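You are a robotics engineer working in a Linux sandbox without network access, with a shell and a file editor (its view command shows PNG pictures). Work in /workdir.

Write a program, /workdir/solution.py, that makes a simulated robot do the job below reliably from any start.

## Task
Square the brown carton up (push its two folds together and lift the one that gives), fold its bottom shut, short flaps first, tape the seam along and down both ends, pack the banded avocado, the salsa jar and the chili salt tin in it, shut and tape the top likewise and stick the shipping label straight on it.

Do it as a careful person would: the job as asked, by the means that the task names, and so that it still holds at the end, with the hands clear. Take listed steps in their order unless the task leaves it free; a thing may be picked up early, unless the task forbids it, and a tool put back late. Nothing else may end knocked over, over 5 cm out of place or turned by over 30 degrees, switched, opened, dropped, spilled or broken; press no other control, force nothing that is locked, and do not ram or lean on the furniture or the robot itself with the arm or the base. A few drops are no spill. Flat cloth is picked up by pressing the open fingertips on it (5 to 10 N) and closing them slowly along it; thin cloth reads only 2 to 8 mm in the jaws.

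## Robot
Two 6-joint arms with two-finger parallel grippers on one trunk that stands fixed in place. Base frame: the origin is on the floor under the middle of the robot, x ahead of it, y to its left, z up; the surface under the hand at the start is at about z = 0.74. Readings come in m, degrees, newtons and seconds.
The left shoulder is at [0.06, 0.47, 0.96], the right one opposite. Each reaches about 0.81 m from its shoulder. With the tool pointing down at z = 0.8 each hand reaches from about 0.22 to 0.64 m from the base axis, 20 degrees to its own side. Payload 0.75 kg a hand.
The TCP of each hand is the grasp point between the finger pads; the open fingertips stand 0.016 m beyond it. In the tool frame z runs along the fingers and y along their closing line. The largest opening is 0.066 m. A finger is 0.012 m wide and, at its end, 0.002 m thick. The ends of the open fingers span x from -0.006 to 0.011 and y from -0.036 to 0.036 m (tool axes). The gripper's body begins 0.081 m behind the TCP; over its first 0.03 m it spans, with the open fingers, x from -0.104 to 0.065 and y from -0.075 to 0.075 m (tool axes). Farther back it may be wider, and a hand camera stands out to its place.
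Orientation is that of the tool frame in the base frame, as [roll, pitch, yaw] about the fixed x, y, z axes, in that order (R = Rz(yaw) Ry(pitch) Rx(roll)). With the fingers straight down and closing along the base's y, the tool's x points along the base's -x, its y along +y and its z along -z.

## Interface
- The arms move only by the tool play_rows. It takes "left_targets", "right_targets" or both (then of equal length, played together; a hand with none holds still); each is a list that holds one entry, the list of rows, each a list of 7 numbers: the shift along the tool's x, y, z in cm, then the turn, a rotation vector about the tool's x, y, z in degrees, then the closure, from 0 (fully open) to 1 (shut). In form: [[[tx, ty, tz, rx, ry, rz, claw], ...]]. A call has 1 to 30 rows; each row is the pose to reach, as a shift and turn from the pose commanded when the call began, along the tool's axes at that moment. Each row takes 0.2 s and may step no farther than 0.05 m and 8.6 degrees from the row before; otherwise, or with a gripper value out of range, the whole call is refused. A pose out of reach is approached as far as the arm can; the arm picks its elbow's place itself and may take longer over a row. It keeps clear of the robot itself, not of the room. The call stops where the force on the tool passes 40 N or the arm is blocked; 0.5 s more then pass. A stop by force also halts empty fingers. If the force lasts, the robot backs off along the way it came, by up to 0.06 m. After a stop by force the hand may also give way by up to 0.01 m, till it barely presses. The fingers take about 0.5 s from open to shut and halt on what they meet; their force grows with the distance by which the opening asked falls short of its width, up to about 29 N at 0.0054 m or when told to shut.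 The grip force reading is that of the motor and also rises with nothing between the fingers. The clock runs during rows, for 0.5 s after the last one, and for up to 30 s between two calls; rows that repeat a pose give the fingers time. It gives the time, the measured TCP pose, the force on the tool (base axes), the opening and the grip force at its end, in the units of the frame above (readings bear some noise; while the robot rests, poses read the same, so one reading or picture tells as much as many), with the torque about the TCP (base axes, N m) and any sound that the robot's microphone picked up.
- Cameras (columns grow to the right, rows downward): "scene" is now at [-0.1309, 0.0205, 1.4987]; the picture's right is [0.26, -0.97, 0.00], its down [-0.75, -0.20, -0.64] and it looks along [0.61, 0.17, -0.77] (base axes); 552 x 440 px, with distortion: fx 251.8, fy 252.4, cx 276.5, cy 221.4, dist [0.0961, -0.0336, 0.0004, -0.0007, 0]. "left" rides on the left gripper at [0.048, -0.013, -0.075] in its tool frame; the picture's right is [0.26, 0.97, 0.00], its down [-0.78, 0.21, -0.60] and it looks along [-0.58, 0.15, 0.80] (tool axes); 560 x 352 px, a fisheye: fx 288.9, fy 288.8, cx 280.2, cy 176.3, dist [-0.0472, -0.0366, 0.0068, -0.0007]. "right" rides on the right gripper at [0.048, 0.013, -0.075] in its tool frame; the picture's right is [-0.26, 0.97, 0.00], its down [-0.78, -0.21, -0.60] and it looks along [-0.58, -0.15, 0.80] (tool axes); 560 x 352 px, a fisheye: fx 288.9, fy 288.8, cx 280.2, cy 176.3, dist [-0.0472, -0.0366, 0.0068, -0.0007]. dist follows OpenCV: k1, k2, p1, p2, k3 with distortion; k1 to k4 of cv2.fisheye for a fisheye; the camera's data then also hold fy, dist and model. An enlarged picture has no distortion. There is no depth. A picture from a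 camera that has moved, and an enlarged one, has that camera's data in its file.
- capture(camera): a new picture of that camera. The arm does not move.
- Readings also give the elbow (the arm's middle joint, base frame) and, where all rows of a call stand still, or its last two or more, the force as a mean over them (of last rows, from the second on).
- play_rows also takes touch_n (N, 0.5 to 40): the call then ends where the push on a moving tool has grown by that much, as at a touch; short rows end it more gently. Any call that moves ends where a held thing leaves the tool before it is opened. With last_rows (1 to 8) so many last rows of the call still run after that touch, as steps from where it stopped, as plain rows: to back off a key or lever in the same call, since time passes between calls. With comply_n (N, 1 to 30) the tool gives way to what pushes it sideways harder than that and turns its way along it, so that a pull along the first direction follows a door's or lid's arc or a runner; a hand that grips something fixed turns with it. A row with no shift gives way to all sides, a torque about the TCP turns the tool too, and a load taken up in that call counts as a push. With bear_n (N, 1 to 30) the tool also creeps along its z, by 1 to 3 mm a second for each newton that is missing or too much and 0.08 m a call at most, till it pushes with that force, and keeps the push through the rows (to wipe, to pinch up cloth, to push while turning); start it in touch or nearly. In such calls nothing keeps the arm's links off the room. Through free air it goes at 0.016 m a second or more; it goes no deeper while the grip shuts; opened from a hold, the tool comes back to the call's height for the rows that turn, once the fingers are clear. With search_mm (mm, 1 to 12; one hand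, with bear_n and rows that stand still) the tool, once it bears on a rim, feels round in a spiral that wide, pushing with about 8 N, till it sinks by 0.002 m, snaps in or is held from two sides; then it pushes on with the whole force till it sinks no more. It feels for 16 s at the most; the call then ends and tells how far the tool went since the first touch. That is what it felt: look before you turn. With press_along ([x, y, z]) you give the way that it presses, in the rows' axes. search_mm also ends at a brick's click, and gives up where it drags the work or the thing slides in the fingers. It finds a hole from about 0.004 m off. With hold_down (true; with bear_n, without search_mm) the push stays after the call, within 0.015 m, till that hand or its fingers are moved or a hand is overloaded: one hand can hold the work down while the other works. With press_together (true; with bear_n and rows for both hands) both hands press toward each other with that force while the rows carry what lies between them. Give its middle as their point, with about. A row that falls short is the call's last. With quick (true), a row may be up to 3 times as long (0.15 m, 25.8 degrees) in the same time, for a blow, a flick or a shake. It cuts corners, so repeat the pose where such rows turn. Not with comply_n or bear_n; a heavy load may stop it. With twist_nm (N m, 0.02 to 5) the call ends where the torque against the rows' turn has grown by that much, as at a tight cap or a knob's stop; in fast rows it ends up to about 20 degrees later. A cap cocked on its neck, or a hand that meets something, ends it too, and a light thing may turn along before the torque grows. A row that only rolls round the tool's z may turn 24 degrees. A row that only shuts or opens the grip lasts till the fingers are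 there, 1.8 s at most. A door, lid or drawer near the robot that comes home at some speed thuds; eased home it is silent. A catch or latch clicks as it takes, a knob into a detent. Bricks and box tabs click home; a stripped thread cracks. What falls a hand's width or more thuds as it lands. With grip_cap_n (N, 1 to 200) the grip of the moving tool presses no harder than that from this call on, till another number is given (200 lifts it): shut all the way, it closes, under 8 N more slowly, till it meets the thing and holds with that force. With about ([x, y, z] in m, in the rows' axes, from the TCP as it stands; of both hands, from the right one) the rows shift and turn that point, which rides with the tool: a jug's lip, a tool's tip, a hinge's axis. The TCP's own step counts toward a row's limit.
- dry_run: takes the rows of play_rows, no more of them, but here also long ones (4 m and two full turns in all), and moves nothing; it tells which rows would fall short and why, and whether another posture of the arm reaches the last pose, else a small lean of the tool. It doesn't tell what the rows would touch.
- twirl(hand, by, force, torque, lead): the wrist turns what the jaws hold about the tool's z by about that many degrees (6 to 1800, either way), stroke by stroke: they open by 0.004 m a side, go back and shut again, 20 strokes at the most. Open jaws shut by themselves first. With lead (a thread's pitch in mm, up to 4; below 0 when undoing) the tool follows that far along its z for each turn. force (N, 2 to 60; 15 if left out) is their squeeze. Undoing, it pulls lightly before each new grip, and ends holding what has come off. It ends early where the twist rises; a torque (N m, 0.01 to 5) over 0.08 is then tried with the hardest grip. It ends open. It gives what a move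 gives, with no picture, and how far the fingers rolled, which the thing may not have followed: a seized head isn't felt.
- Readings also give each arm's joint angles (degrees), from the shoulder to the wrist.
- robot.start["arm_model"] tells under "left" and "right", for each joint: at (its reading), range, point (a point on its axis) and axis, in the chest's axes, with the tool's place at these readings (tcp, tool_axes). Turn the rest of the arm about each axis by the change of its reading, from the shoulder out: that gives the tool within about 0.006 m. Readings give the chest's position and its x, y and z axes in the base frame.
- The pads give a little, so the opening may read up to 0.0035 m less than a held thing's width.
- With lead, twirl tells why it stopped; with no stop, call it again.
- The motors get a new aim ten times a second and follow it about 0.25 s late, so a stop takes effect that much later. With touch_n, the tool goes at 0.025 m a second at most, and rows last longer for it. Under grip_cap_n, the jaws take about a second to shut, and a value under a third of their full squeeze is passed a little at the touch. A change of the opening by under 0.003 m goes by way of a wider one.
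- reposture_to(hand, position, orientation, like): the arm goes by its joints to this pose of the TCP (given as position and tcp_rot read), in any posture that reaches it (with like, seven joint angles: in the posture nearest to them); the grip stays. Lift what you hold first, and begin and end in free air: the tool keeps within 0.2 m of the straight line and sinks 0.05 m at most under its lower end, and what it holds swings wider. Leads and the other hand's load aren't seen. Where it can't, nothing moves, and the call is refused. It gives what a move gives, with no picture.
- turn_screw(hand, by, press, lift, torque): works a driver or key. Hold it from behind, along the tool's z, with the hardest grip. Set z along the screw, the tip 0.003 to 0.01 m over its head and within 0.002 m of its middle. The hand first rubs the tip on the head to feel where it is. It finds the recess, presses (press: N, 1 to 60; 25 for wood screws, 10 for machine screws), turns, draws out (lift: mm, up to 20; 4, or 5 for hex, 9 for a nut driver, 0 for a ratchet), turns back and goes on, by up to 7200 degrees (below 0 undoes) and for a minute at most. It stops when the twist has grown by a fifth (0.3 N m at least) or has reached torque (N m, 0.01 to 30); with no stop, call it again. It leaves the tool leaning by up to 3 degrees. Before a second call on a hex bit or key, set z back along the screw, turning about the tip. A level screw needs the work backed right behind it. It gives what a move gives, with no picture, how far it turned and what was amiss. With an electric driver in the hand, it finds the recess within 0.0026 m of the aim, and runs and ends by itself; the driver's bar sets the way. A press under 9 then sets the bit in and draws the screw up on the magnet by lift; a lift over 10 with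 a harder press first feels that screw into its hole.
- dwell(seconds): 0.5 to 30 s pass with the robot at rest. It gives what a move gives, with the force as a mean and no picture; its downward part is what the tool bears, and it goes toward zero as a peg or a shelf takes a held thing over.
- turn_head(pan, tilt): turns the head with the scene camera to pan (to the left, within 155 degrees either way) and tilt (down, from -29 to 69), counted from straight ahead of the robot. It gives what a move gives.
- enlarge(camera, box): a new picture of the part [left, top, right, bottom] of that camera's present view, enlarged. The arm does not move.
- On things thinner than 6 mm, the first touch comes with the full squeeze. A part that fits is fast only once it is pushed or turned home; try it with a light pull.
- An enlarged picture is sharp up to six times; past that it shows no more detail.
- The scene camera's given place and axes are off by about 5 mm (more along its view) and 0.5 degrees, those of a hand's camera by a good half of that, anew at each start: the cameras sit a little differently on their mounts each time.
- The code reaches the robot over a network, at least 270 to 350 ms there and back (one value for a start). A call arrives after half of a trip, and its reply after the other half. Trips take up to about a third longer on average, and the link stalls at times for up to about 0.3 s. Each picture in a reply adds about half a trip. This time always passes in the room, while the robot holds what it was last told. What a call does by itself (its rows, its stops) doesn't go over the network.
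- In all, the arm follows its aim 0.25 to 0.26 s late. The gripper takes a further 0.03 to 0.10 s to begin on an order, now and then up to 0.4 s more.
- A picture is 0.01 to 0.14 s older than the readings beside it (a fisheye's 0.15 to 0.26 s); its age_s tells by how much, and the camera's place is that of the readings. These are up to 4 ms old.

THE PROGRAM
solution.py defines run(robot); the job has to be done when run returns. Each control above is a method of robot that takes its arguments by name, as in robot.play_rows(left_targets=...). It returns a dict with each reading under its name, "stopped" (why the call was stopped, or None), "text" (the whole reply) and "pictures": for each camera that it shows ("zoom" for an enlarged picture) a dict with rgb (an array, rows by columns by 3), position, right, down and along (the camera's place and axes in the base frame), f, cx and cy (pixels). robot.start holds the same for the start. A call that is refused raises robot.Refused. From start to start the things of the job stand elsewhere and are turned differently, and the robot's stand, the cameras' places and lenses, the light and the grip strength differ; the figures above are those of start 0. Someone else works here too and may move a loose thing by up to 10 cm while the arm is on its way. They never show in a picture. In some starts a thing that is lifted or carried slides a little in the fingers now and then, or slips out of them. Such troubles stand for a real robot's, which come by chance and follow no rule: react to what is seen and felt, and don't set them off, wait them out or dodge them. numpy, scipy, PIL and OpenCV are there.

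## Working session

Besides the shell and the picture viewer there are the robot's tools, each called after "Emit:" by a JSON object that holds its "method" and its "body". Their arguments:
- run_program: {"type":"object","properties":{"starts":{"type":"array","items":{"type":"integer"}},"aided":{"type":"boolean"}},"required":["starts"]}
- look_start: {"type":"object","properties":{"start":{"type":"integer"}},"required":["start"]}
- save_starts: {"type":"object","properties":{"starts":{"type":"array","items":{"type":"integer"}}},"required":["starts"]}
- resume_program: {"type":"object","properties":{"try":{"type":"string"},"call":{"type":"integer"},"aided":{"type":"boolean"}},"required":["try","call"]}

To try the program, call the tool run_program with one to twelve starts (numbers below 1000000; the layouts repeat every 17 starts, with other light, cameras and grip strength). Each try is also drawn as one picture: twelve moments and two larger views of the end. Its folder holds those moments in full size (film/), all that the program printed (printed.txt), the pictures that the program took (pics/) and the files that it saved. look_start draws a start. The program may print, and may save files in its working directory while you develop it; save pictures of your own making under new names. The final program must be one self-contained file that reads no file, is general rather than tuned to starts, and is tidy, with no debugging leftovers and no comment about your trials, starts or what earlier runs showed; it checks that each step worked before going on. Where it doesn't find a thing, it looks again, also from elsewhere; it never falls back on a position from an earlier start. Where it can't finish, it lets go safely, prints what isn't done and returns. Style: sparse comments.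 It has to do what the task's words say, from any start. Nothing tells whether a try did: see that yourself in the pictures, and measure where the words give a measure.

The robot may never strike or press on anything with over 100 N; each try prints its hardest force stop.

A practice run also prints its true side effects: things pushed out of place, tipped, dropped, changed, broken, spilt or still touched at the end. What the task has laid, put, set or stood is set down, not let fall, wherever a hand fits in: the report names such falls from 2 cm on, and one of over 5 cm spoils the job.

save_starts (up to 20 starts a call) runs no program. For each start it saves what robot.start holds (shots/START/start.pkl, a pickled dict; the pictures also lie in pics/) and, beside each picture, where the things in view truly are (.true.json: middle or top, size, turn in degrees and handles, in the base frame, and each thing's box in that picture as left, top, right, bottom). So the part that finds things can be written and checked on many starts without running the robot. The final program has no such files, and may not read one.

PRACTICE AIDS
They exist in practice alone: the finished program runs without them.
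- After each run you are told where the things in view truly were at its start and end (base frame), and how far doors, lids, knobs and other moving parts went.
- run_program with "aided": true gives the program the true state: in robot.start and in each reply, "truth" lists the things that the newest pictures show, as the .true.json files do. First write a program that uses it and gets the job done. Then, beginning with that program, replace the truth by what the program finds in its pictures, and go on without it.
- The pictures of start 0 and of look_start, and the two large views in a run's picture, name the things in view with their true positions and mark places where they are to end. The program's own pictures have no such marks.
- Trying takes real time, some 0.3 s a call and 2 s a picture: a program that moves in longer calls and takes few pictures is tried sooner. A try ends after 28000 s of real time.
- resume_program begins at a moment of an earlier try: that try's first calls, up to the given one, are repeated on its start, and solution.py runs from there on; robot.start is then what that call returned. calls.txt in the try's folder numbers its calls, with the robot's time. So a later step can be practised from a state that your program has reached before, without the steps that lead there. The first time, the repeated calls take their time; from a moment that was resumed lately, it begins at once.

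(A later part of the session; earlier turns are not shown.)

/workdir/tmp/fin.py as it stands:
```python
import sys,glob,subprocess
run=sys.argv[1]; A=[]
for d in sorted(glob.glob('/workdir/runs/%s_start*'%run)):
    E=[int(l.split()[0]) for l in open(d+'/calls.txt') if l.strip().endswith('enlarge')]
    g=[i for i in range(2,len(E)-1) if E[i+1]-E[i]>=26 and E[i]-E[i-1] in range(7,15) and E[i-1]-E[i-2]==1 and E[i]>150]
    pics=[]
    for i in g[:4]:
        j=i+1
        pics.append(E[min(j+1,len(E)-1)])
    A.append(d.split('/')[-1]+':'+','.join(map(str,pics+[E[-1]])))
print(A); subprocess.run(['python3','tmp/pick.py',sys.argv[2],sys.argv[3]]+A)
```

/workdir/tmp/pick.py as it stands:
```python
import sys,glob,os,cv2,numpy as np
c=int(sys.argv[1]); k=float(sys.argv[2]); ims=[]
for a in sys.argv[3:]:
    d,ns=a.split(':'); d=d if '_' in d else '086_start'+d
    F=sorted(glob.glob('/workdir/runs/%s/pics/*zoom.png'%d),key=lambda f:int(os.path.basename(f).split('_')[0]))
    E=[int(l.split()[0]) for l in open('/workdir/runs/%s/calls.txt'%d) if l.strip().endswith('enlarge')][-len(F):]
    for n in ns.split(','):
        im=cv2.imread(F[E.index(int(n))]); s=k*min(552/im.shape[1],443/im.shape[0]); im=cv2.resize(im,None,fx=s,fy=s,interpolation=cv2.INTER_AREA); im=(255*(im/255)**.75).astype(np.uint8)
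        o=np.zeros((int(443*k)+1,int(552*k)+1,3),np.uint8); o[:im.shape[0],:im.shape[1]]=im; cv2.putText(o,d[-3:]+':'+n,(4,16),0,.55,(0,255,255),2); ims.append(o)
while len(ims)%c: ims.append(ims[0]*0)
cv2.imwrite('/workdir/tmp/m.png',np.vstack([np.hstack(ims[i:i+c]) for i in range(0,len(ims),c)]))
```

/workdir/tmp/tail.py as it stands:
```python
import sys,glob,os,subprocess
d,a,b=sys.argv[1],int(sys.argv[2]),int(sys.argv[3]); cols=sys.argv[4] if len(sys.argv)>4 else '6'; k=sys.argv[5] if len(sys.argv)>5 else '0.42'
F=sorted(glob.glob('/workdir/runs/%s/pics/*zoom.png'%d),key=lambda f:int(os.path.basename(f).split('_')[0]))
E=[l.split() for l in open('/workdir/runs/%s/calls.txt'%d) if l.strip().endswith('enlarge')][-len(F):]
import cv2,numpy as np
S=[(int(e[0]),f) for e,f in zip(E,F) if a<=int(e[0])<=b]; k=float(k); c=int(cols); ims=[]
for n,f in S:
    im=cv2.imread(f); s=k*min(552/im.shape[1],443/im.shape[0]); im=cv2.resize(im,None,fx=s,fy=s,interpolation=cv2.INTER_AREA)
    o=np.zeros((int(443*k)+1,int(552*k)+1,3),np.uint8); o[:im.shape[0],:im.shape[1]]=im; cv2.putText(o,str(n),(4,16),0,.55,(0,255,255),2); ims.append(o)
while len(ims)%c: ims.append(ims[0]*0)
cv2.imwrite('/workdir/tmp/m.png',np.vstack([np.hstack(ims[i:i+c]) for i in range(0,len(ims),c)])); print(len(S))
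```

View /workdir/tmp/m.png

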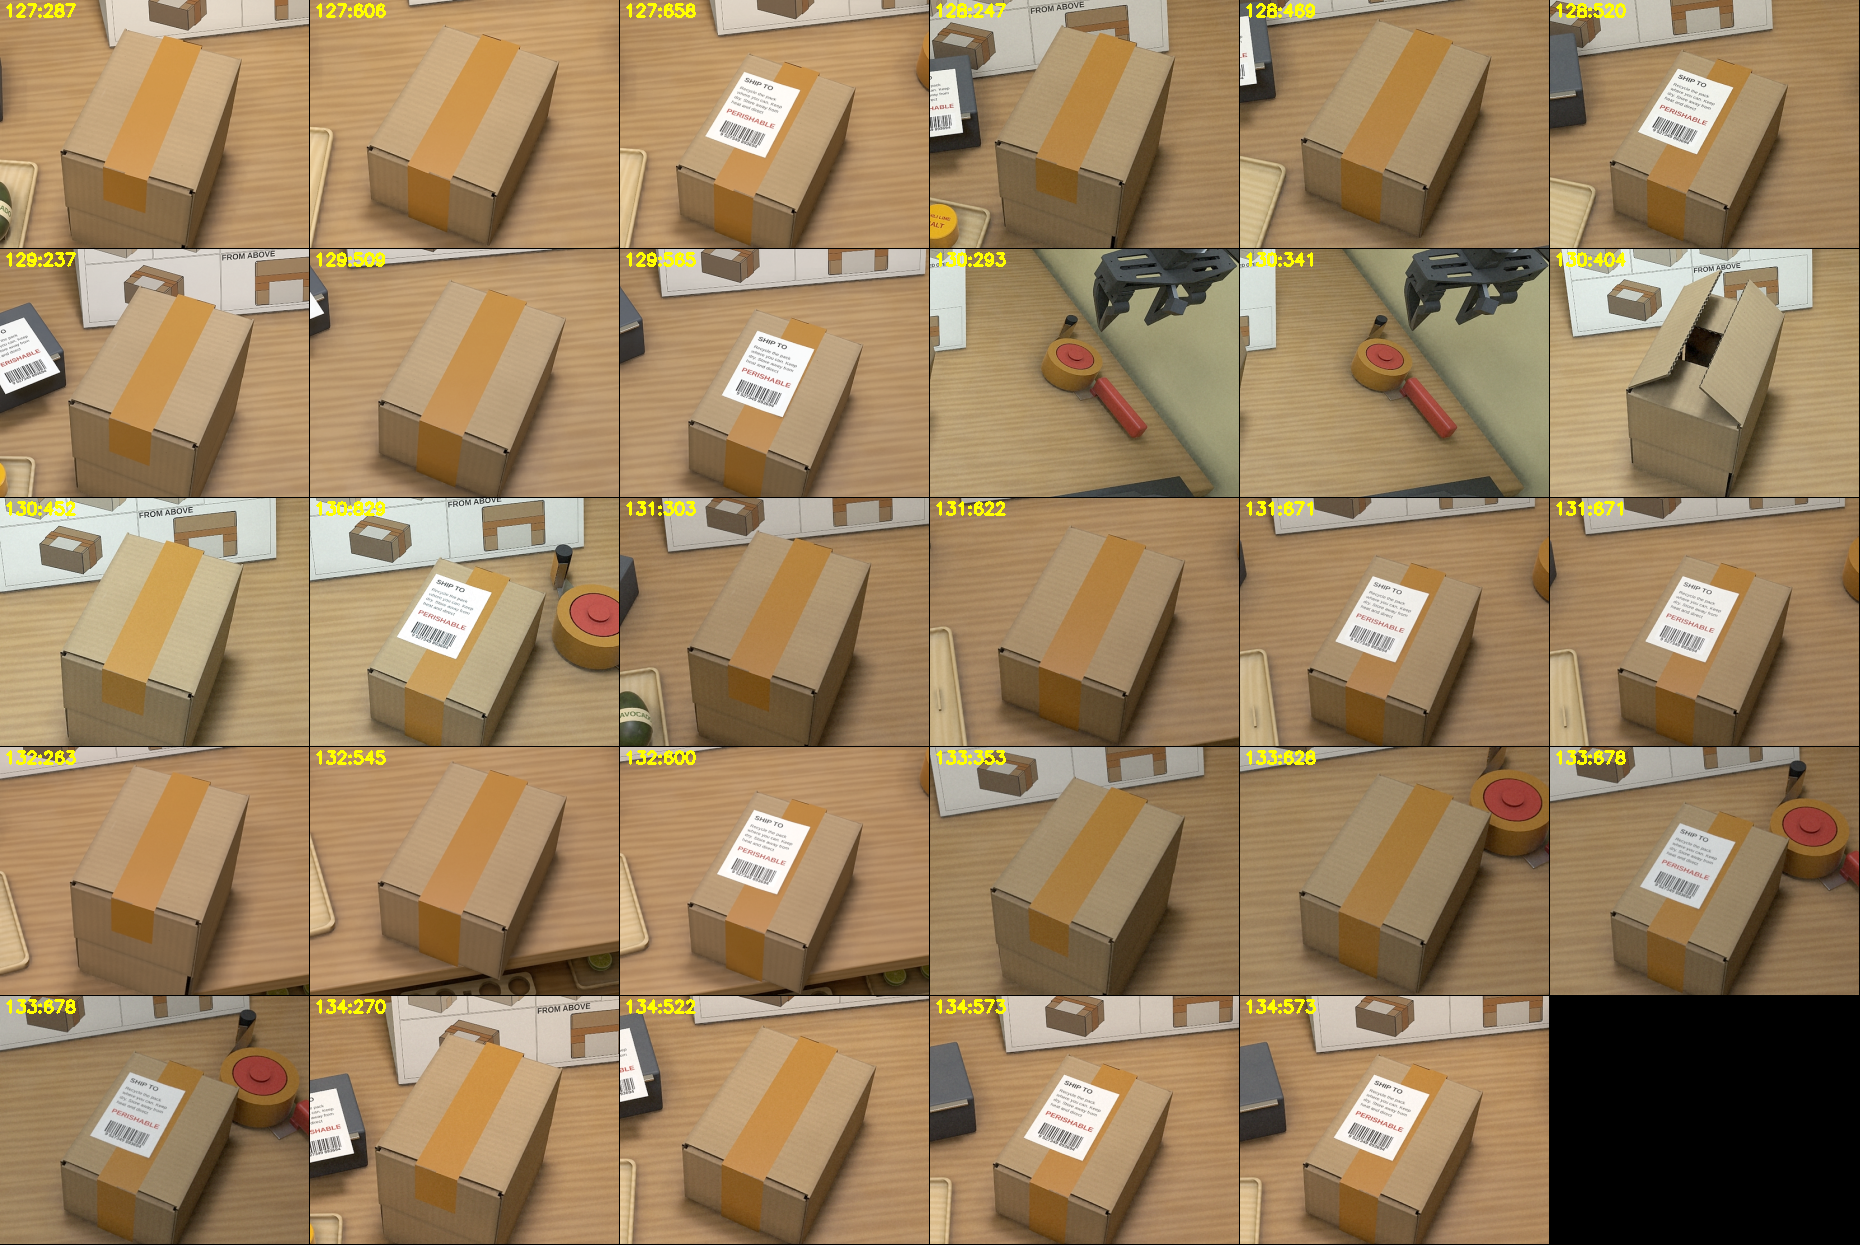

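Emit:
{"method": "run_program", "body": {"starts": [135,136,137,138]}}

```text
start 135: the program ran to its end; ended at 1393 s after 595 calls; force stops 0; side effects: none; picture: runs/094_start135/film.png
truly, at the start (base frame, m): brown carton middle [0.373, -0.205, 0.742], turned -100.0 degrees; banded avocado middle [0.467, 0.186, 0.772], turned 179.0 degrees; brown carton inside top [0.329, -0.197, 0.813], turned -100.0 degrees; salsa jar middle [0.517, 0.115, 0.778], turned 179.0 degrees; chili salt tin middle [0.427, 0.117, 0.761], turned 179.0 degrees; shipping label middle [0.536, -0.019, 0.815], turned -117.0 degrees; brown carton left top flap middle [0.459, -0.189, 0.748], turned to 0.0 degrees (shut 90.0, open 0.0); brown carton left wall middle [0.378, -0.175, 0.748], turned to 2.0 degrees (shut 90.0, open 0.0); brown carton front top flap middle [0.458, -0.219, 0.742], turned to 0.0 degrees (shut 90.0, open 0.0); brown carton back wall middle [0.349, -0.342, 0.751], turned to 178.0 degrees (shut 90.0, open 0.0); brown carton back top flap middle [0.434, -0.357, 0.751], turned to 0.0 degrees (shut 90.0, open 0.0); brown carton left bottom flap middle [0.296, -0.161, 0.748], turned to 0.0 degrees (shut 90.0, open 0.0); brown carton front bottom flap middle [0.287, -0.19, 0.742], turned to 0.0 degrees (shut 90.0, open 0.0); brown carton back bottom flap middle [0.264, -0.328, 0.751], turned to 0.0 degrees (shut 90.0, open 0.0); label feeder middle [0.559, -0.03, 0.777], turned -117.0 degrees; goods tray middle [0.473, 0.15, 0.746], turned 179.0 degrees
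truly, at the end (base frame, m): brown carton middle [0.422, -0.113, 0.792], turned -36.0 degrees; banded avocado middle [0.367, -0.197, 0.771], turned -108.0 degrees; brown carton inside top [0.38, -0.171, 0.748], turned -36.0 degrees; salsa jar middle [0.419, -0.156, 0.779], turned 172.0 degrees; chili salt tin middle [0.373, -0.119, 0.763], turned 169.0 degrees; shipping label middle [0.402, -0.157, 0.846], turned -126.0 degrees; brown carton back top flap middle [0.36, -0.201, 0.843], turned to 89.8 degrees (shut 90.0, open 0.0); red tape gun middle [0.434, -0.598, 0.769], turned 12.0 degrees; brown carton back wall middle [0.338, -0.23, 0.792], turned to 90.9 degrees (shut 90.0, open 0.0); brown carton right top flap middle [0.433, -0.211, 0.839], turned to 90.0 degrees (shut 90.0, open 0.0); linen caddy middle [0.537, 0.52, 0.764], turned -90.0 degrees; brown carton right wall middle [0.462, -0.232, 0.792], turned to 89.1 degrees (shut 90.0, open 0.0); brown carton left top flap middle [0.327, -0.132, 0.839], turned to 90.0 degrees (shut 90.0, open 0.0); brown carton front top flap middle [0.401, -0.142, 0.843], turned to 90.3 degrees (shut 90.0, open 0.0); caddy knob middle [0.395, 0.737, 0.761], turned -90.0 degrees; brown carton back bottom flap middle [0.36, -0.202, 0.742], turned to 90.0 degrees (shut 90.0, open 0.0)
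truly, parts that move: brown carton left top flap turns from 90 (shut) to 0 (open) degrees: 0 at the start, 0 to 122.5 on the way, 90 at the end; brown carton left wall turns from 90 (shut) to 0 (open) degrees: 2 at the start, 2 to 130.6 on the way, 89.1 at the end; brown carton front top flap turns from 90 (shut) to 0 (open) degrees: 0 at the start, -17.2 to 90.4 on the way, 90.3 at the end; brown carton back wall turns from 90 (shut) to 0 (open) degrees: 178 at the start, 49.4 to 178 on the way, 90.9 at the end; brown carton back top flap turns from 90 (shut) to 0 (open) degrees: 0 at the start, -9.5 to 90.3 on the way, 89.8 at the end; brown carton left bottom flap turns from 90 (shut) to 0 (open) degrees: 0 at the start, 0 to 121.3 on the way, 89.7 at the end; brown carton front bottom flap turns from 90 (shut) to 0 (open) degrees: 0 at the start, -1.7 to 90.4 on the way, 90 at the end; brown carton back bottom flap turns from 90 (shut) to 0 (open) degrees: 0 at the start, -17.2 to 90.4 on the way, 90 at the end

start 136: the program ran to its end; ended at 1433 s after 597 calls; force stops 0; side effects: none; picture: runs/094_start136/film.png
truly, at the start (base frame, m): brown carton middle [0.363, -0.065, 0.742], turned -89.0 degrees; banded avocado middle [0.316, 0.183, 0.772], turned -86.0 degrees; brown carton inside top [0.318, -0.066, 0.813], turned -89.0 degrees; salsa jar middle [0.383, 0.24, 0.778], turned -86.0 degrees; chili salt tin middle [0.388, 0.15, 0.761], turned -86.0 degrees; shipping label middle [0.534, 0.18, 0.815], turned -113.0 degrees; goods tray middle [0.352, 0.193, 0.746], turned -86.0 degrees; label feeder middle [0.558, 0.17, 0.777], turned -113.0 degrees; brown carton left bottom flap middle [0.279, -0.037, 0.748], turned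 to 0.0 degrees (shut 90.0, open 0.0); brown carton front bottom flap middle [0.276, -0.067, 0.742], turned to 0.0 degrees (shut 90.0, open 0.0); brown carton left wall middle [0.362, -0.035, 0.748], turned to 2.0 degrees (shut 90.0, open 0.0); brown carton left top flap middle [0.444, -0.033, 0.748], turned to 0.0 degrees (shut 90.0, open 0.0); brown carton back bottom flap middle [0.279, -0.207, 0.751], turned to 0.0 degrees (shut 90.0, open 0.0); brown carton back wall middle [0.366, -0.205, 0.751], turned to 178.0 degrees (shut 90.0, open 0.0); brown carton front top flap middle [0.449, -0.063, 0.742], turned to 0.0 degrees (shut 90.0, open 0.0); brown carton back top flap middle [0.452, -0.203, 0.751], turned to 0.0 degrees (shut 90.0, open 0.0)
truly, at the end (base frame, m): brown carton middle [0.43, -0.101, 0.792], turned -29.0 degrees; banded avocado middle [0.376, -0.185, 0.771], turned 89.0 degrees; brown carton inside top [0.395, -0.163, 0.748], turned -29.0 degrees; salsa jar middle [0.43, -0.147, 0.779], turned -63.0 degrees; chili salt tin middle [0.381, -0.106, 0.763], turned -45.0 degrees; shipping label middle [0.412, -0.148, 0.846], turned -119.0 degrees; brown carton back top flap middle [0.378, -0.196, 0.843], turned to 89.8 degrees (shut 90.0, open 0.0); red tape gun middle [0.476, -0.44, 0.769], turned -10.0 degrees; brown carton back wall middle [0.361, -0.227, 0.792], turned to 90.8 degrees (shut 90.0, open 0.0); brown carton right top flap middle [0.453, -0.197, 0.839], turned to 90.0 degrees (shut 90.0, open 0.0); brown carton left top flap middle [0.338, -0.131, 0.839], turned to 90.0 degrees (shut 90.0, open 0.0); brown carton front top flap middle [0.412, -0.132, 0.843], turned to 90.4 degrees (shut 90.0, open 0.0); brown carton right wall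 middle [0.484, -0.214, 0.792], turned to 89.2 degrees (shut 90.0, open 0.0); goods tray middle [0.352, 0.193, 0.746], turned -86.0 degrees; brown carton back bottom flap middle [0.378, -0.196, 0.742], turned to 90.0 degrees (shut 90.0, open 0.0)
truly, parts that move: brown carton left bottom flap turns from 90 (shut) to 0 (open) degrees: 0 at the start, 0 to 117.5 on the way, 89.7 at the end; brown carton front bottom flap turns from 90 (shut) to 0 (open) degrees: 0 at the start, -2.3 to 90.3 on the way, 90 at the end; brown carton left wall turns from 90 (shut) to 0 (open) degrees: 2 at the start, 2 to 132.5 on the way, 89.2 at the end; brown carton left top flap turns from 90 (shut) to 0 (open) degrees: 0 at the start, 0 to 114.3 on the way, 90 at the end; brown carton back bottom flap turns from 90 (shut) to 0 (open) degrees: 0 at the start, -12.8 to 90.4 on the way, 90 at the end; brown carton back wall turns from 90 (shut) to 0 (open) degrees: 178 at the start, 47.5 to 178 on the way, 90.8 at the end; brown carton front top flap turns from 90 (shut) to 0 (open) degrees: 0 at the start, -13 to 90.4 on the way, 90.4 at the end; brown carton back top flap turns from 90 (shut) to 0 (open) degrees: 0 at the start, -8.2 to 90.3 on the way, 89.8 at the end

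start 137: the program ran to its end; ended at 1320 s after 576 calls; force stops 0; side effects: none; picture: runs/094_start137/film.png
truly, at the start (base frame, m): brown carton middle [0.374, -0.206, 0.742], turned -81.0 degrees; banded avocado middle [0.37, 0.031, 0.772], turned -87.0 degrees; brown carton inside top [0.33, -0.213, 0.813], turned -81.0 degrees; salsa jar middle [0.437, 0.086, 0.778], turned -87.0 degrees; chili salt tin middle [0.441, -0.004, 0.761], turned -87.0 degrees; shipping label middle [0.581, 0.02, 0.815], turned -106.0 degrees; goods tray middle [0.405, 0.04, 0.746], turned -87.0 degrees; brown carton left wall middle [0.369, -0.176, 0.748], turned to 2.0 degrees (shut 90.0, open 0.0); brown carton left top flap middle [0.451, -0.163, 0.748], turned to 0.0 degrees (shut 90.0, open 0.0); brown carton left bottom flap middle [0.288, -0.189, 0.748], turned to 0.0 degrees (shut 90.0, open 0.0); label feeder middle [0.606, 0.013, 0.777], turned -106.0 degrees; brown carton back wall middle [0.397, -0.344, 0.751], turned to 178.0 degrees (shut 90.0, open 0.0); brown carton front top flap middle [0.46, -0.192, 0.742], turned to 0.0 degrees (shut 90.0, open 0.0); brown carton back bottom flap middle [0.311, -0.358, 0.751], turned to 0.0 degrees (shut 90.0, open 0.0); brown carton front bottom flap middle [0.289, -0.219, 0.742], turned to 0.0 degrees (shut 90.0, open 0.0); brown carton back top flap middle [0.482, -0.33, 0.751], turned to 0.0 degrees (shut 90.0, open 0.0)
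truly, at the end (base frame, m): brown carton middle [0.406, -0.147, 0.792], turned -37.0 degrees; banded avocado middle [0.347, -0.219, 0.771], turned 75.0 degrees; brown carton inside top [0.363, -0.205, 0.748], turned -37.0 degrees; salsa jar middle [0.4, -0.199, 0.78], turned -99.0 degrees; chili salt tin middle [0.355, -0.152, 0.763], turned -9.0 degrees; shipping label middle [0.384, -0.193, 0.845], turned -126.0 degrees; brown carton back top flap middle [0.343, -0.235, 0.843], turned to 89.8 degrees (shut 90.0, open 0.0); brown carton right top flap middle [0.417, -0.245, 0.839], turned to 90.0 degrees (shut 90.0, open 0.0); brown carton back wall middle [0.322, -0.263, 0.792], turned to 90.6 degrees (shut 90.0, open 0.0); red tape gun middle [0.439, -0.532, 0.769], turned 9.0 degrees; brown carton right wall middle [0.446, -0.266, 0.792], turned to 89.4 degrees (shut 90.0, open 0.0); brown carton left top flap middle [0.311, -0.166, 0.839], turned to 90.0 degrees (shut 90.0, open 0.0); brown carton front top flap middle [0.385, -0.176, 0.843], turned to 90.3 degrees (shut 90.0, open 0.0); linen caddy middle [0.537, 0.52, 0.764], turned -90.0 degrees; brown carton back bottom flap middle [0.343, -0.235, 0.742], turned to 90.0 degrees (shut 90.0, open 0.0); caddy knob middle [0.395, 0.737, 0.761], turned -90.0 degrees
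truly, parts that move: brown carton left wall turns from 90 (shut) to 0 (open) degrees: 2 at the start, 2 to 130.8 on the way, 89.4 at the end; brown carton left top flap turns from 90 (shut) to 0 (open) degrees: 0 at the start, 0 to 112.9 on the way, 90 at the end; brown carton left bottom flap turns from 90 (shut) to 0 (open) degrees: 0 at the start, 0 to 120 on the way, 89.7 at the end; brown carton back wall turns from 90 (shut) to 0 (open) degrees: 178 at the start, 49.2 to 178 on the way, 90.6 at the end; brown carton front top flap turns from 90 (shut) to 0 (open) degrees: 0 at the start, -17.1 to 90.4 on the way, 90.3 at the end; brown carton back bottom flap turns from 90 (shut) to 0 (open) degrees: 0 at the start, -16.5 to 90.4 on the way, 90 at the end; brown carton front bottom flap turns from 90 (shut) to 0 (open) degrees: 0 at the start, -1.7 to 90.3 on the way, 90 at the end; brown carton back top flap turns from 90 (shut) to 0 (open) degrees: 0 at the start, -0.9 to 90.3 on the way, 89.8 at the end

start 138: the program ran to its end; ended at 1489 s after 629 calls; force stops 0; side effects: none; picture: runs/094_start138/film.png
truly, at the start (base frame, m): brown carton middle [0.379, -0.045, 0.742], turned -72.0 degrees; banded avocado middle [0.366, 0.208, 0.772], turned -95.0 degrees; brown carton inside top [0.337, -0.059, 0.813], turned -72.0 degrees; salsa jar middle [0.441, 0.253, 0.778], turned -95.0 degrees; chili salt tin middle [0.433, 0.164, 0.761], turned -95.0 degrees; shipping label middle [0.558, 0.145, 0.815], turned -108.0 degrees; brown carton back bottom flap middle [0.339, -0.205, 0.751], turned to 0.0 degrees (shut 90.0, open 0.0); goods tray middle [0.403, 0.212, 0.746], turned -95.0 degrees; brown carton front bottom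 flap middle [0.297, -0.071, 0.742], turned to 0.0 degrees (shut 90.0, open 0.0); brown carton left bottom flap middle [0.291, -0.042, 0.748], turned to 0.0 degrees (shut 90.0, open 0.0); brown carton back wall middle [0.422, -0.178, 0.751], turned to 178.0 degrees (shut 90.0, open 0.0); brown carton left wall middle [0.37, -0.016, 0.748], turned to 2.0 degrees (shut 90.0, open 0.0); brown carton back top flap middle [0.504, -0.152, 0.751], turned to 0.0 degrees (shut 90.0, open 0.0); brown carton front top flap middle [0.461, -0.019, 0.742], turned to 0.0 degrees (shut 90.0, open 0.0); brown carton left top flap middle [0.449, 0.009, 0.748], turned to 0.0 degrees (shut 90.0, open 0.0); label feeder middle [0.583, 0.137, 0.777], turned -108.0 degrees
truly, at the end (base frame, m): brown carton middle [0.426, -0.105, 0.792], turned -35.0 degrees; banded avocado middle [0.365, -0.187, 0.771], turned 110.0 degrees; brown carton inside top [0.386, -0.164, 0.748], turned -35.0 degrees; salsa jar middle [0.422, -0.149, 0.779], turned -61.0 degrees; chili salt tin middle [0.365, -0.104, 0.763], turned -27.0 degrees; shipping label middle [0.412, -0.148, 0.845], turned -124.0 degrees; brown carton back top flap middle [0.366, -0.195, 0.843], turned to 89.8 degrees (shut 90.0, open 0.0); red tape gun middle [0.479, -0.415, 0.769], turned 12.0 degrees; brown carton back wall middle [0.346, -0.225, 0.792], turned to 90.7 degrees (shut 90.0, open 0.0); brown carton right top flap middle [0.441, -0.203, 0.839], turned to 90.0 degrees (shut 90.0, open 0.0); brown carton right wall middle [0.47, -0.223, 0.792], turned to 89.3 degrees (shut 90.0, open 0.0); brown carton left top flap middle [0.332, -0.127, 0.839], turned to 90.0 degrees (shut 90.0, open 0.0); brown carton front top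 flap middle [0.406, -0.135, 0.843], turned to 90.3 degrees (shut 90.0, open 0.0); goods tray middle [0.403, 0.212, 0.746], turned -95.0 degrees; brown carton back bottom flap middle [0.366, -0.195, 0.742], turned to 90.0 degrees (shut 90.0, open 0.0)
truly, parts that move: brown carton back bottom flap turns from 90 (shut) to 0 (open) degrees: 0 at the start, -13.3 to 90.4 on the way, 90 at the end; brown carton front bottom flap turns from 90 (shut) to 0 (open) degrees: 0 at the start, -3.4 to 90.3 on the way, 90 at the end; brown carton left bottom flap turns from 90 (shut) to 0 (open) degrees: 0 at the start, 0 to 119.5 on the way, 89.7 at the end; brown carton back wall turns from 90 (shut) to 0 (open) degrees: 178 at the start, 48.1 to 178 on the way, 90.7 at the end; brown carton left wall turns from 90 (shut) to 0 (open) degrees: 2 at the start, 2 to 131.9 on the way, 89.3 at the end; brown carton back top flap turns from 90 (shut) to 0 (open) degrees: 0 at the start, -9.5 to 90.4 on the way, 89.8 at the end; brown carton front top flap turns from 90 (shut) to 0 (open) degrees: 0 at the start, -16.2 to 90.4 on the way, 90.3 at the end; brown carton left top flap turns from 90 (shut) to 0 (open) degrees: 0 at the start, 0 to 122.3 on the way, 90 at the end
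```

```bash
cd /workdir; for s in runs/094_*; do echo "$s: $(cat $s/printed.txt)"; done; python3 tmp/fin.py 094 6 0.56; cp tmp/m.png tmp/m1.png; python3 tmp/tail.py 093_start130 225 460 8 0.4; cp tmp/m.png tmp/m2.png; cmp solution.py tmp/solution_093.py && cmp solution.py runs/094_start138/solution.py && echo same; grep -n "open(\|pickle\|truth\|import os\|imwrite\|sleep" solution.py; grep -n "print(" solution.py; grep -n "#" solution.py | grep -v "# -----"; ls runs/094_start135/film
```

```text
runs/094_start135: 
runs/094_start136: 
runs/094_start137: 
runs/094_start138: 
['094_start135:239,543,595', '094_start136:249,548,597,597', '094_start137:272,519,576', '094_start138:257,576,629']
28
same
1730:                return print(f'The tape gun stays where it fell, since {trouble}.')
2191:                print('While letting go:', trouble)
2202:        print(f'Stopped, since {trouble}. Not done:', ', '.join(name for name, _ in STEPS[done:]))
677:# Bounds of brightness, red over green and green over blue, as logarithms relative to the table's wood.
1474:CANT = 1.5  # degrees by which the gun leans, so that pressing it down wedges its handle against the gripper
1773:        # A finger is wedged between two flaps and would take the light carton along.
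1876:# rest: height of the thing's place over its floor; down: from there to the fingertips; slot: along, across, azimuth, tilt.
00_0s.png
01_42s.png
02_78s.png
03_132s.png
04_204s.png
05_324s.png
06_464s.png
07_680s.png
08_794s.png
09_986s.png
10_1156s.png
11_1393s.png
```

View /workdir/tmp/m1.png

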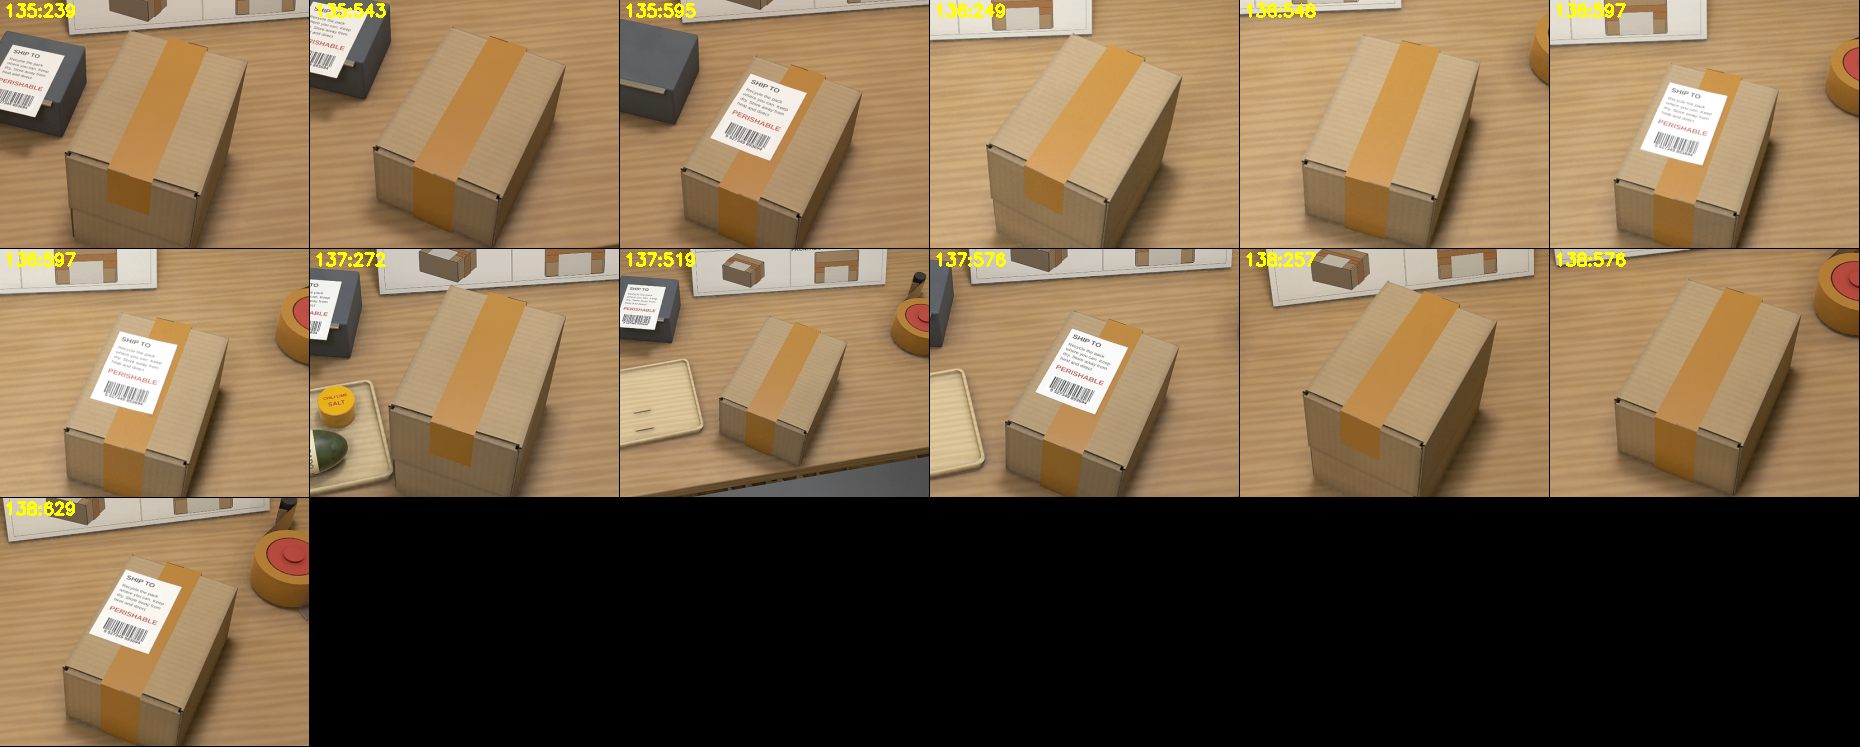

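View /workdir/tmp/m2.png

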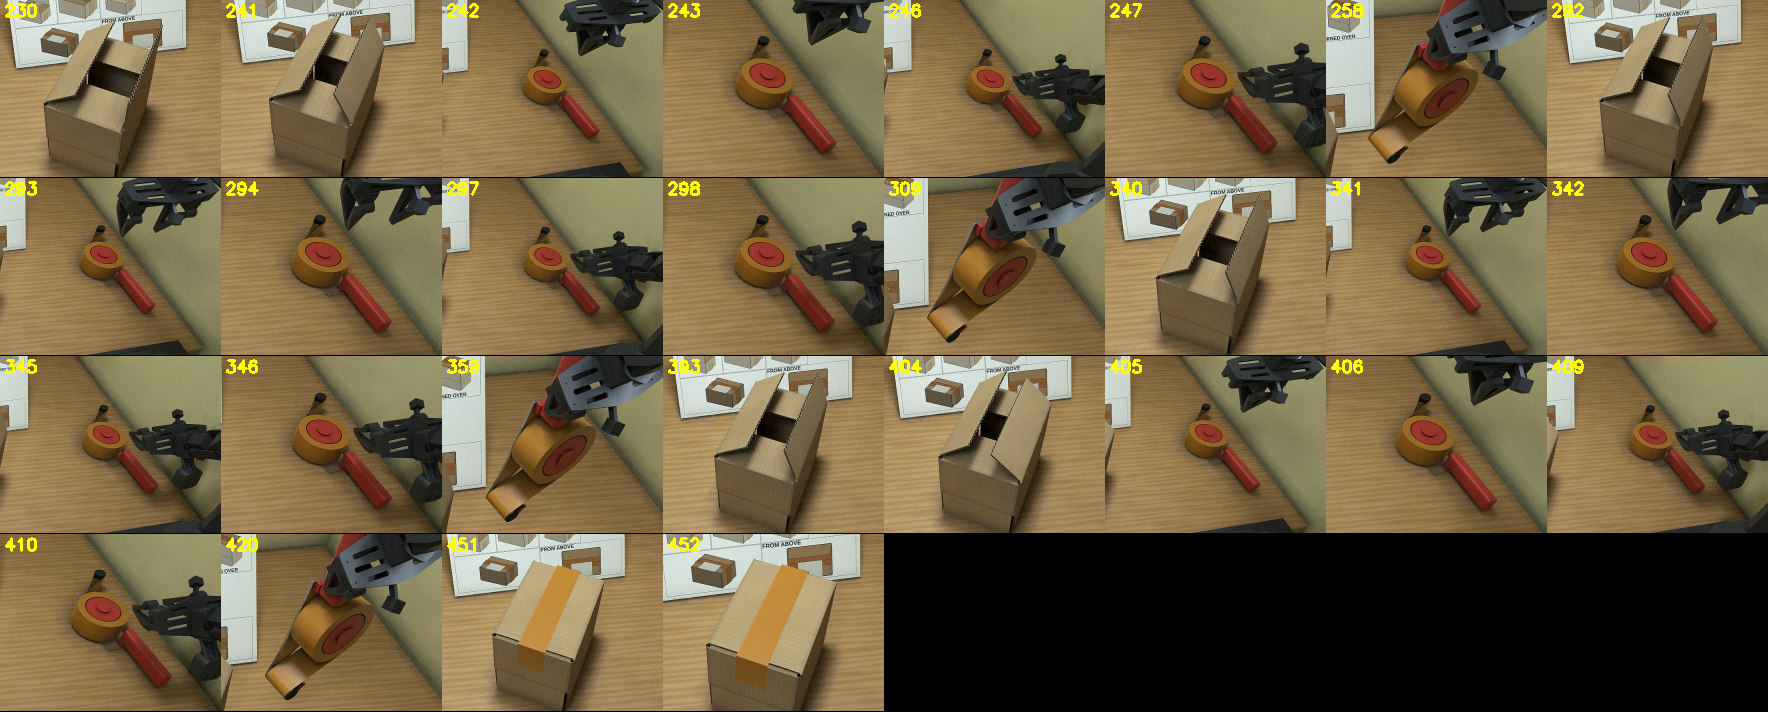

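```bash
cd /workdir; python3 - <<'EOF'
import cv2,glob,numpy as np
F=sorted(glob.glob('runs/09[34]_start*/film.png'))
im=cv2.imread(F[0]); print(im.shape)
cv2.imwrite('tmp/m1.png',cv2.resize(im,None,fx=1100/im.shape[1],fy=1100/im.shape[1],interpolation=cv2.INTER_AREA))
EOF
python3 - <<'EOF'
import glob
for d in sorted(glob.glob('/workdir/runs/09[34]_start*')):
    E=[int(l.split()[0]) for l in open(d+'/calls.txt') if l.strip().endswith('enlarge')]
    print(d[-3:],[e for e in E if e>150])
EOF
```

```text
(1000, 1280, 3)
127 [158, 169, 178, 188, 203, 216, 228, 239, 240, 241, 244, 245, 256, 286, 287, 288, 289, 292, 293, 327, 355, 366, 367, 368, 371, 372, 391, 392, 395, 396, 406, 414, 415, 418, 419, 436, 437, 440, 441, 452, 459, 460, 463, 464, 474, 483, 496, 511, 524, 536, 555, 556, 557, 561, 562, 572, 605, 606, 607, 608, 609, 627, 657, 658]
128 [162, 175, 186, 197, 198, 199, 202, 203, 214, 246, 247, 274, 285, 286, 287, 290, 291, 299, 305, 306, 309, 310, 321, 327, 328, 331, 332, 339, 346, 359, 374, 387, 401, 420, 421, 422, 426, 427, 437, 468, 469, 470, 471, 472, 487, 519, 520]
129 [155, 168, 180, 188, 189, 190, 193, 194, 203, 236, 237, 263, 274, 275, 276, 279, 280, 290, 297, 298, 301, 302, 313, 321, 322, 325, 326, 337, 338, 339, 340, 341, 344, 345, 363, 364, 367, 368, 376, 385, 400, 415, 429, 440, 459, 460, 461, 464, 465, 476, 508, 509, 510, 511, 512, 529, 562, 563, 564, 565]
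130 [165, 176, 183, 192, 207, 219, 230, 241, 242, 243, 246, 247, 258, 292, 293, 294, 297, 298, 309, 340, 341, 342, 345, 346, 359, 393, 404, 405, 406, 409, 410, 420, 451, 452, 469, 495, 506, 507, 508, 511, 512, 526, 527, 530, 531, 541, 549, 550, 553, 554, 571, 572, 575, 576, 587, 595, 596, 599, 600, 616, 617, 620, 621, 631, 638, 645, 655, 667, 680, 693, 707, 726, 727, 728, 732, 733, 744, 775, 776, 777, 778, 779, 795, 828, 829]
131 [178, 189, 198, 206, 218, 231, 243, 251, 252, 253, 256, 257, 268, 302, 303, 330, 341, 342, 343, 346, 347, 358, 359, 360, 361, 362, 366, 367, 379, 380, 381, 382, 383, 386, 387, 397, 404, 405, 408, 409, 426, 427, 430, 431, 440, 449, 450, 453, 454, 462, 467, 471, 481, 495, 509, 521, 535, 554, 572, 573, 574, 578, 579, 589, 621, 622, 623, 624, 625, 639, 670, 671]
132 [151, 160, 168, 181, 193, 204, 214, 215, 216, 219, 220, 230, 262, 263, 289, 300, 301, 302, 305, 306, 322, 323, 326, 327, 337, 345, 346, 349, 350, 367, 368, 371, 372, 380, 386, 387, 390, 391, 409, 410, 413, 414, 421, 428, 442, 456, 468, 479, 496, 497, 498, 502, 503, 514, 544, 545, 546, 547, 548, 564, 599, 600]
133 [156, 157, 183, 184, 185, 186, 191, 192, 229, 240, 247, 255, 270, 283, 295, 306, 307, 308, 311, 312, 322, 352, 353, 379, 390, 391, 392, 395, 396, 412, 413, 416, 417, 424, 431, 432, 435, 436, 456, 457, 460, 461, 470, 476, 477, 480, 481, 498, 499, 502, 503, 511, 521, 536, 549, 560, 578, 579, 580, 584, 585, 597, 627, 628, 629, 630, 631, 644, 677, 678]
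134 [155, 162, 177, 190, 204, 215, 216, 217, 221, 222, 235, 269, 270, 296, 307, 308, 309, 312, 313, 323, 332, 333, 336, 337, 348, 356, 357, 360, 361, 377, 378, 381, 382, 390, 399, 415, 430, 443, 454, 473, 474, 475, 479, 480, 490, 521, 522, 523, 524, 525, 539, 572, 573]
135 [152, 165, 176, 187, 188, 189, 192, 193, 204, 238, 239, 256, 282, 293, 294, 295, 298, 299, 312, 313, 316, 317, 326, 334, 335, 338, 339, 357, 358, 361, 362, 371, 377, 378, 381, 382, 398, 399, 402, 403, 413, 423, 435, 450, 461, 472, 491, 492, 493, 496, 497, 510, 542, 543, 544, 545, 546, 562, 594, 595]
136 [162, 175, 188, 199, 200, 201, 204, 205, 214, 248, 249, 267, 294, 305, 306, 307, 310, 311, 328, 329, 332, 333, 340, 346, 347, 350, 351, 371, 372, 375, 376, 384, 390, 391, 394, 395, 410, 411, 414, 415, 424, 430, 438, 452, 465, 479, 498, 499, 500, 504, 505, 516, 547, 548, 549, 550, 551, 565, 596, 597]
137 [153, 160, 169, 184, 197, 211, 222, 223, 224, 227, 228, 239, 271, 272, 298, 309, 310, 311, 314, 315, 326, 333, 334, 337, 338, 349, 356, 357, 360, 361, 378, 379, 382, 383, 390, 398, 410, 424, 437, 449, 465, 466, 467, 471, 472, 484, 518, 519, 520, 521, 522, 523, 524, 541, 575, 576]
138 [156, 171, 184, 198, 206, 207, 208, 211, 212, 223, 256, 257, 274, 300, 311, 312, 313, 316, 317, 332, 333, 336, 337, 344, 353, 354, 357, 358, 376, 377, 380, 381, 392, 399, 400, 403, 404, 423, 424, 427, 428, 438, 442, 447, 454, 467, 482, 495, 506, 522, 523, 524, 528, 529, 542, 575, 576, 577, 578, 579, 596, 628, 629]
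```

View /workdir/tmp/m1.png

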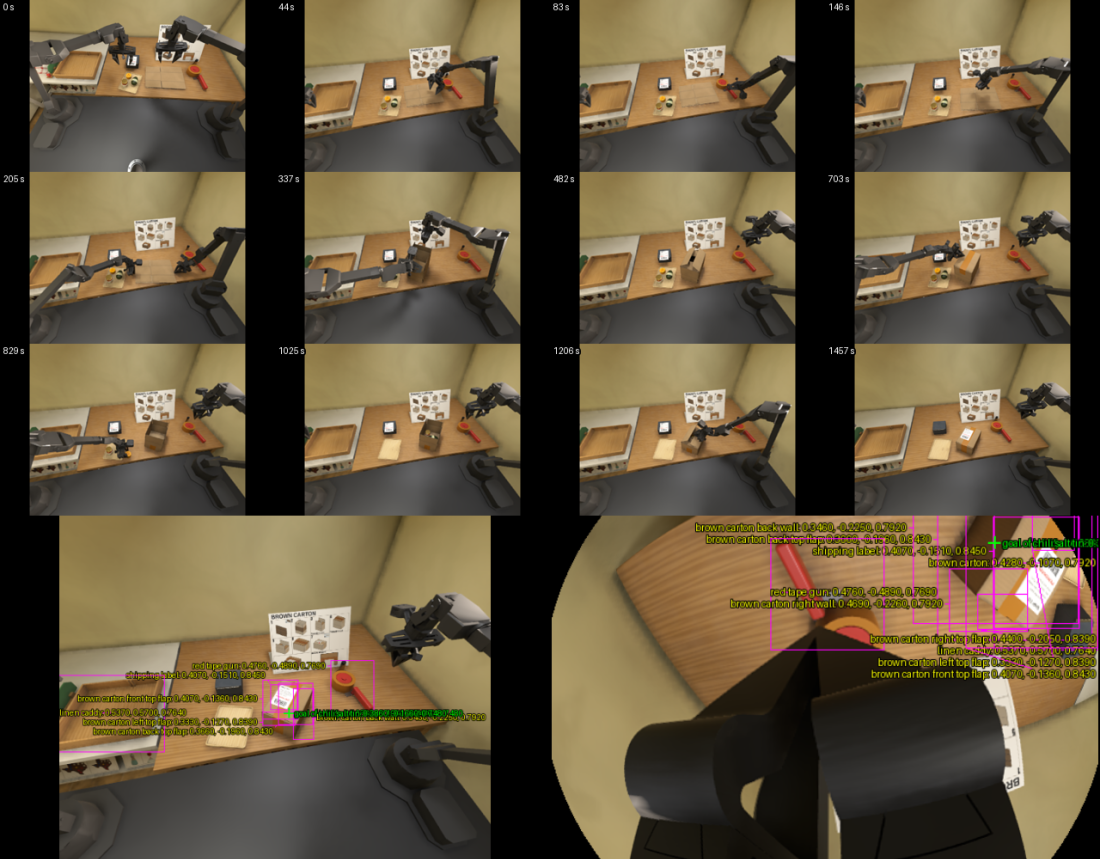

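```bash
cd /workdir; python3 tmp/pick.py 7 0.46 093_start131:343,347,358,359,360,361,362,367,379,380,381,383,387,397 093_start129:313,322,326,337,338,339,341,345,363,364,368,376 093_start131:409,440; sed -n '/^def pick_up/,$p' src/75_goods.py | head -120
```

```text
def pick_up(scene, hand, name, pick, across, put):
    """Tells whether the good has arrived over the place for it."""
    rig, grasp = scene.rig, GRASPS[name]
    rig.enter(hand, [(*across[0], JAWS)] + pick + across + put)
    if scene.moved(name):
        return False
    rig.move(**{hand: pick[1]})
    rig.settle(hand)
    rig.move(**{hand: pick[2]}, step=0.007)
    rig.settle(hand, tolerance=0.005)
    rig.move(**{hand: (None, None, 0)}, rows=3, grip_cap_n=grasp.force)
    rig.move(**{hand: ()}, rows=5)
    if rig.holds(hand, grasp.width):
        rig.arms[hand].load = (grasp.mass, TIP)
        rig.arms[hand].put_back = lambda: rig.rise(hand) or rig.move(**{hand: across[:1] + pick}, step=0.012)
        if rig.move(**{hand: pick[1]}, step=0.008) and rig.move(**{hand: across}, step=0.02, swing=5):
            return True
        rig.arms[hand].put_back()
    let_go(rig, hand, JAWS, pick[-2::-1])
    return False


def lower(rig, hand, put):
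    """Tells whether the hand got all the way down."""
    rig.move(**{hand: put[:1]}, step=0.012)
    rig.settle(hand)
    return rig.move(**{hand: put[1:]}, step=0.006) and rig.lag(hand)[2] > -0.008


def let_go(rig, hand, gap, way):
    rig.release(hand, gap)
    rig.move(**{hand: way}, step=0.012, grip_cap_n=200)
    rig.rise(hand)


def relay(scene, name, ways, laid):
    if pick_up(scene, 'left', name, *ways):
        lower(scene.rig, 'left', ways[2])
        let_go(scene.rig, 'left', JAWS, ways[2][-2::-1])
        scene.things[name] = laid


def lower_into_carton(scene, name):
    rig = scene.rig
    over = rig.goal('right')
    for attempt in range(3):
        put = packing_way(scene.measure(), name)
        if lower(rig, 'right', put) or attempt == 2:
            break
        rig.move(right=put[-2::-1] + [over], step=0.012)
    let_go(rig, 'right', min(JAWS, GRASPS[name].width + 0.012), put[-2::-1])


def fell_in(scene, name):
    """Whether a good that has slipped out lies in the carton."""
    scene.look_for(name, scene.things[name].place, 0.2)
    carton = scene.measure()
    return carton.block().distance(vec(*scene.things[name].place[:2], carton.middle[2])) < 0


def pack(scene, name):
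    for _ in range(7):
        scene.find(name)
        rating, *ways = plan_packing(scene, name)
        detour = rating < 4 and plan_relay(scene, name)
        if not detour and not rating:
            raise Failed(f'there is no way to bring the {name} to the carton')
        try:
            if detour and detour[0] > rating:
                relay(scene, name, *detour[1:])
            elif pick_up(scene, 'right', name, *ways):
                return lower_into_carton(scene, name)
        except Slipped as slip:
            scene.lost(name, slip)
            if fell_in(scene, name):
                return
        scene.rig.park(*HANDS)
    raise Failed(f'the {name} could not be packed')


def pack_goods(scene):
    for name in GOODS:
        pack(scene, name)
        scene.things[name].place = None
    scene.rig.park('right')
```

View /workdir/tmp/m.png

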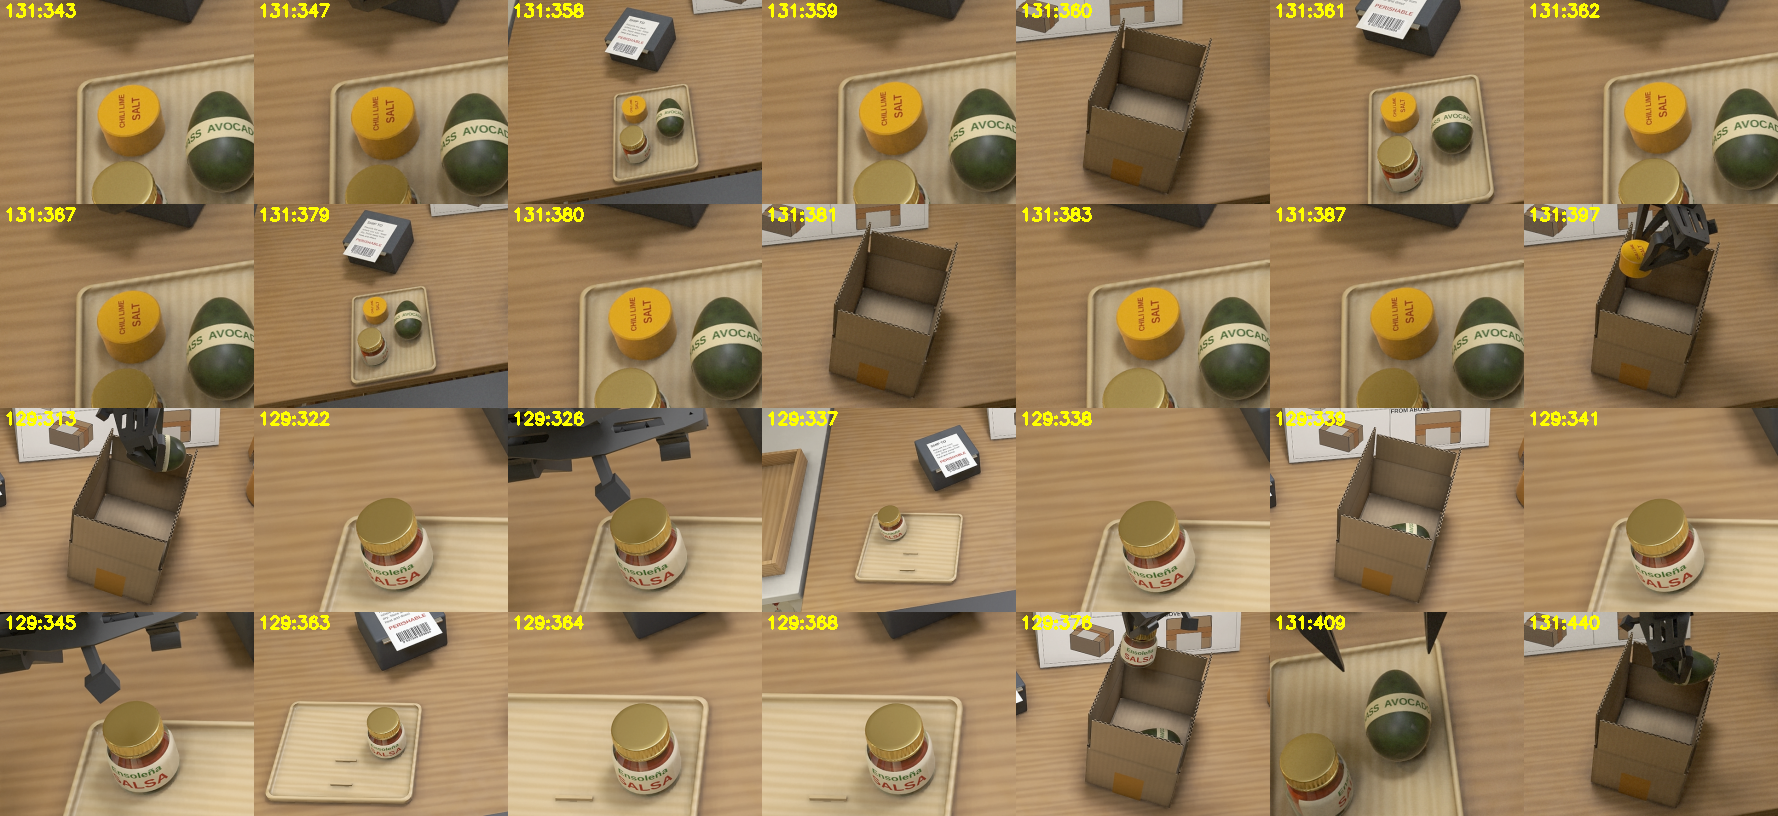

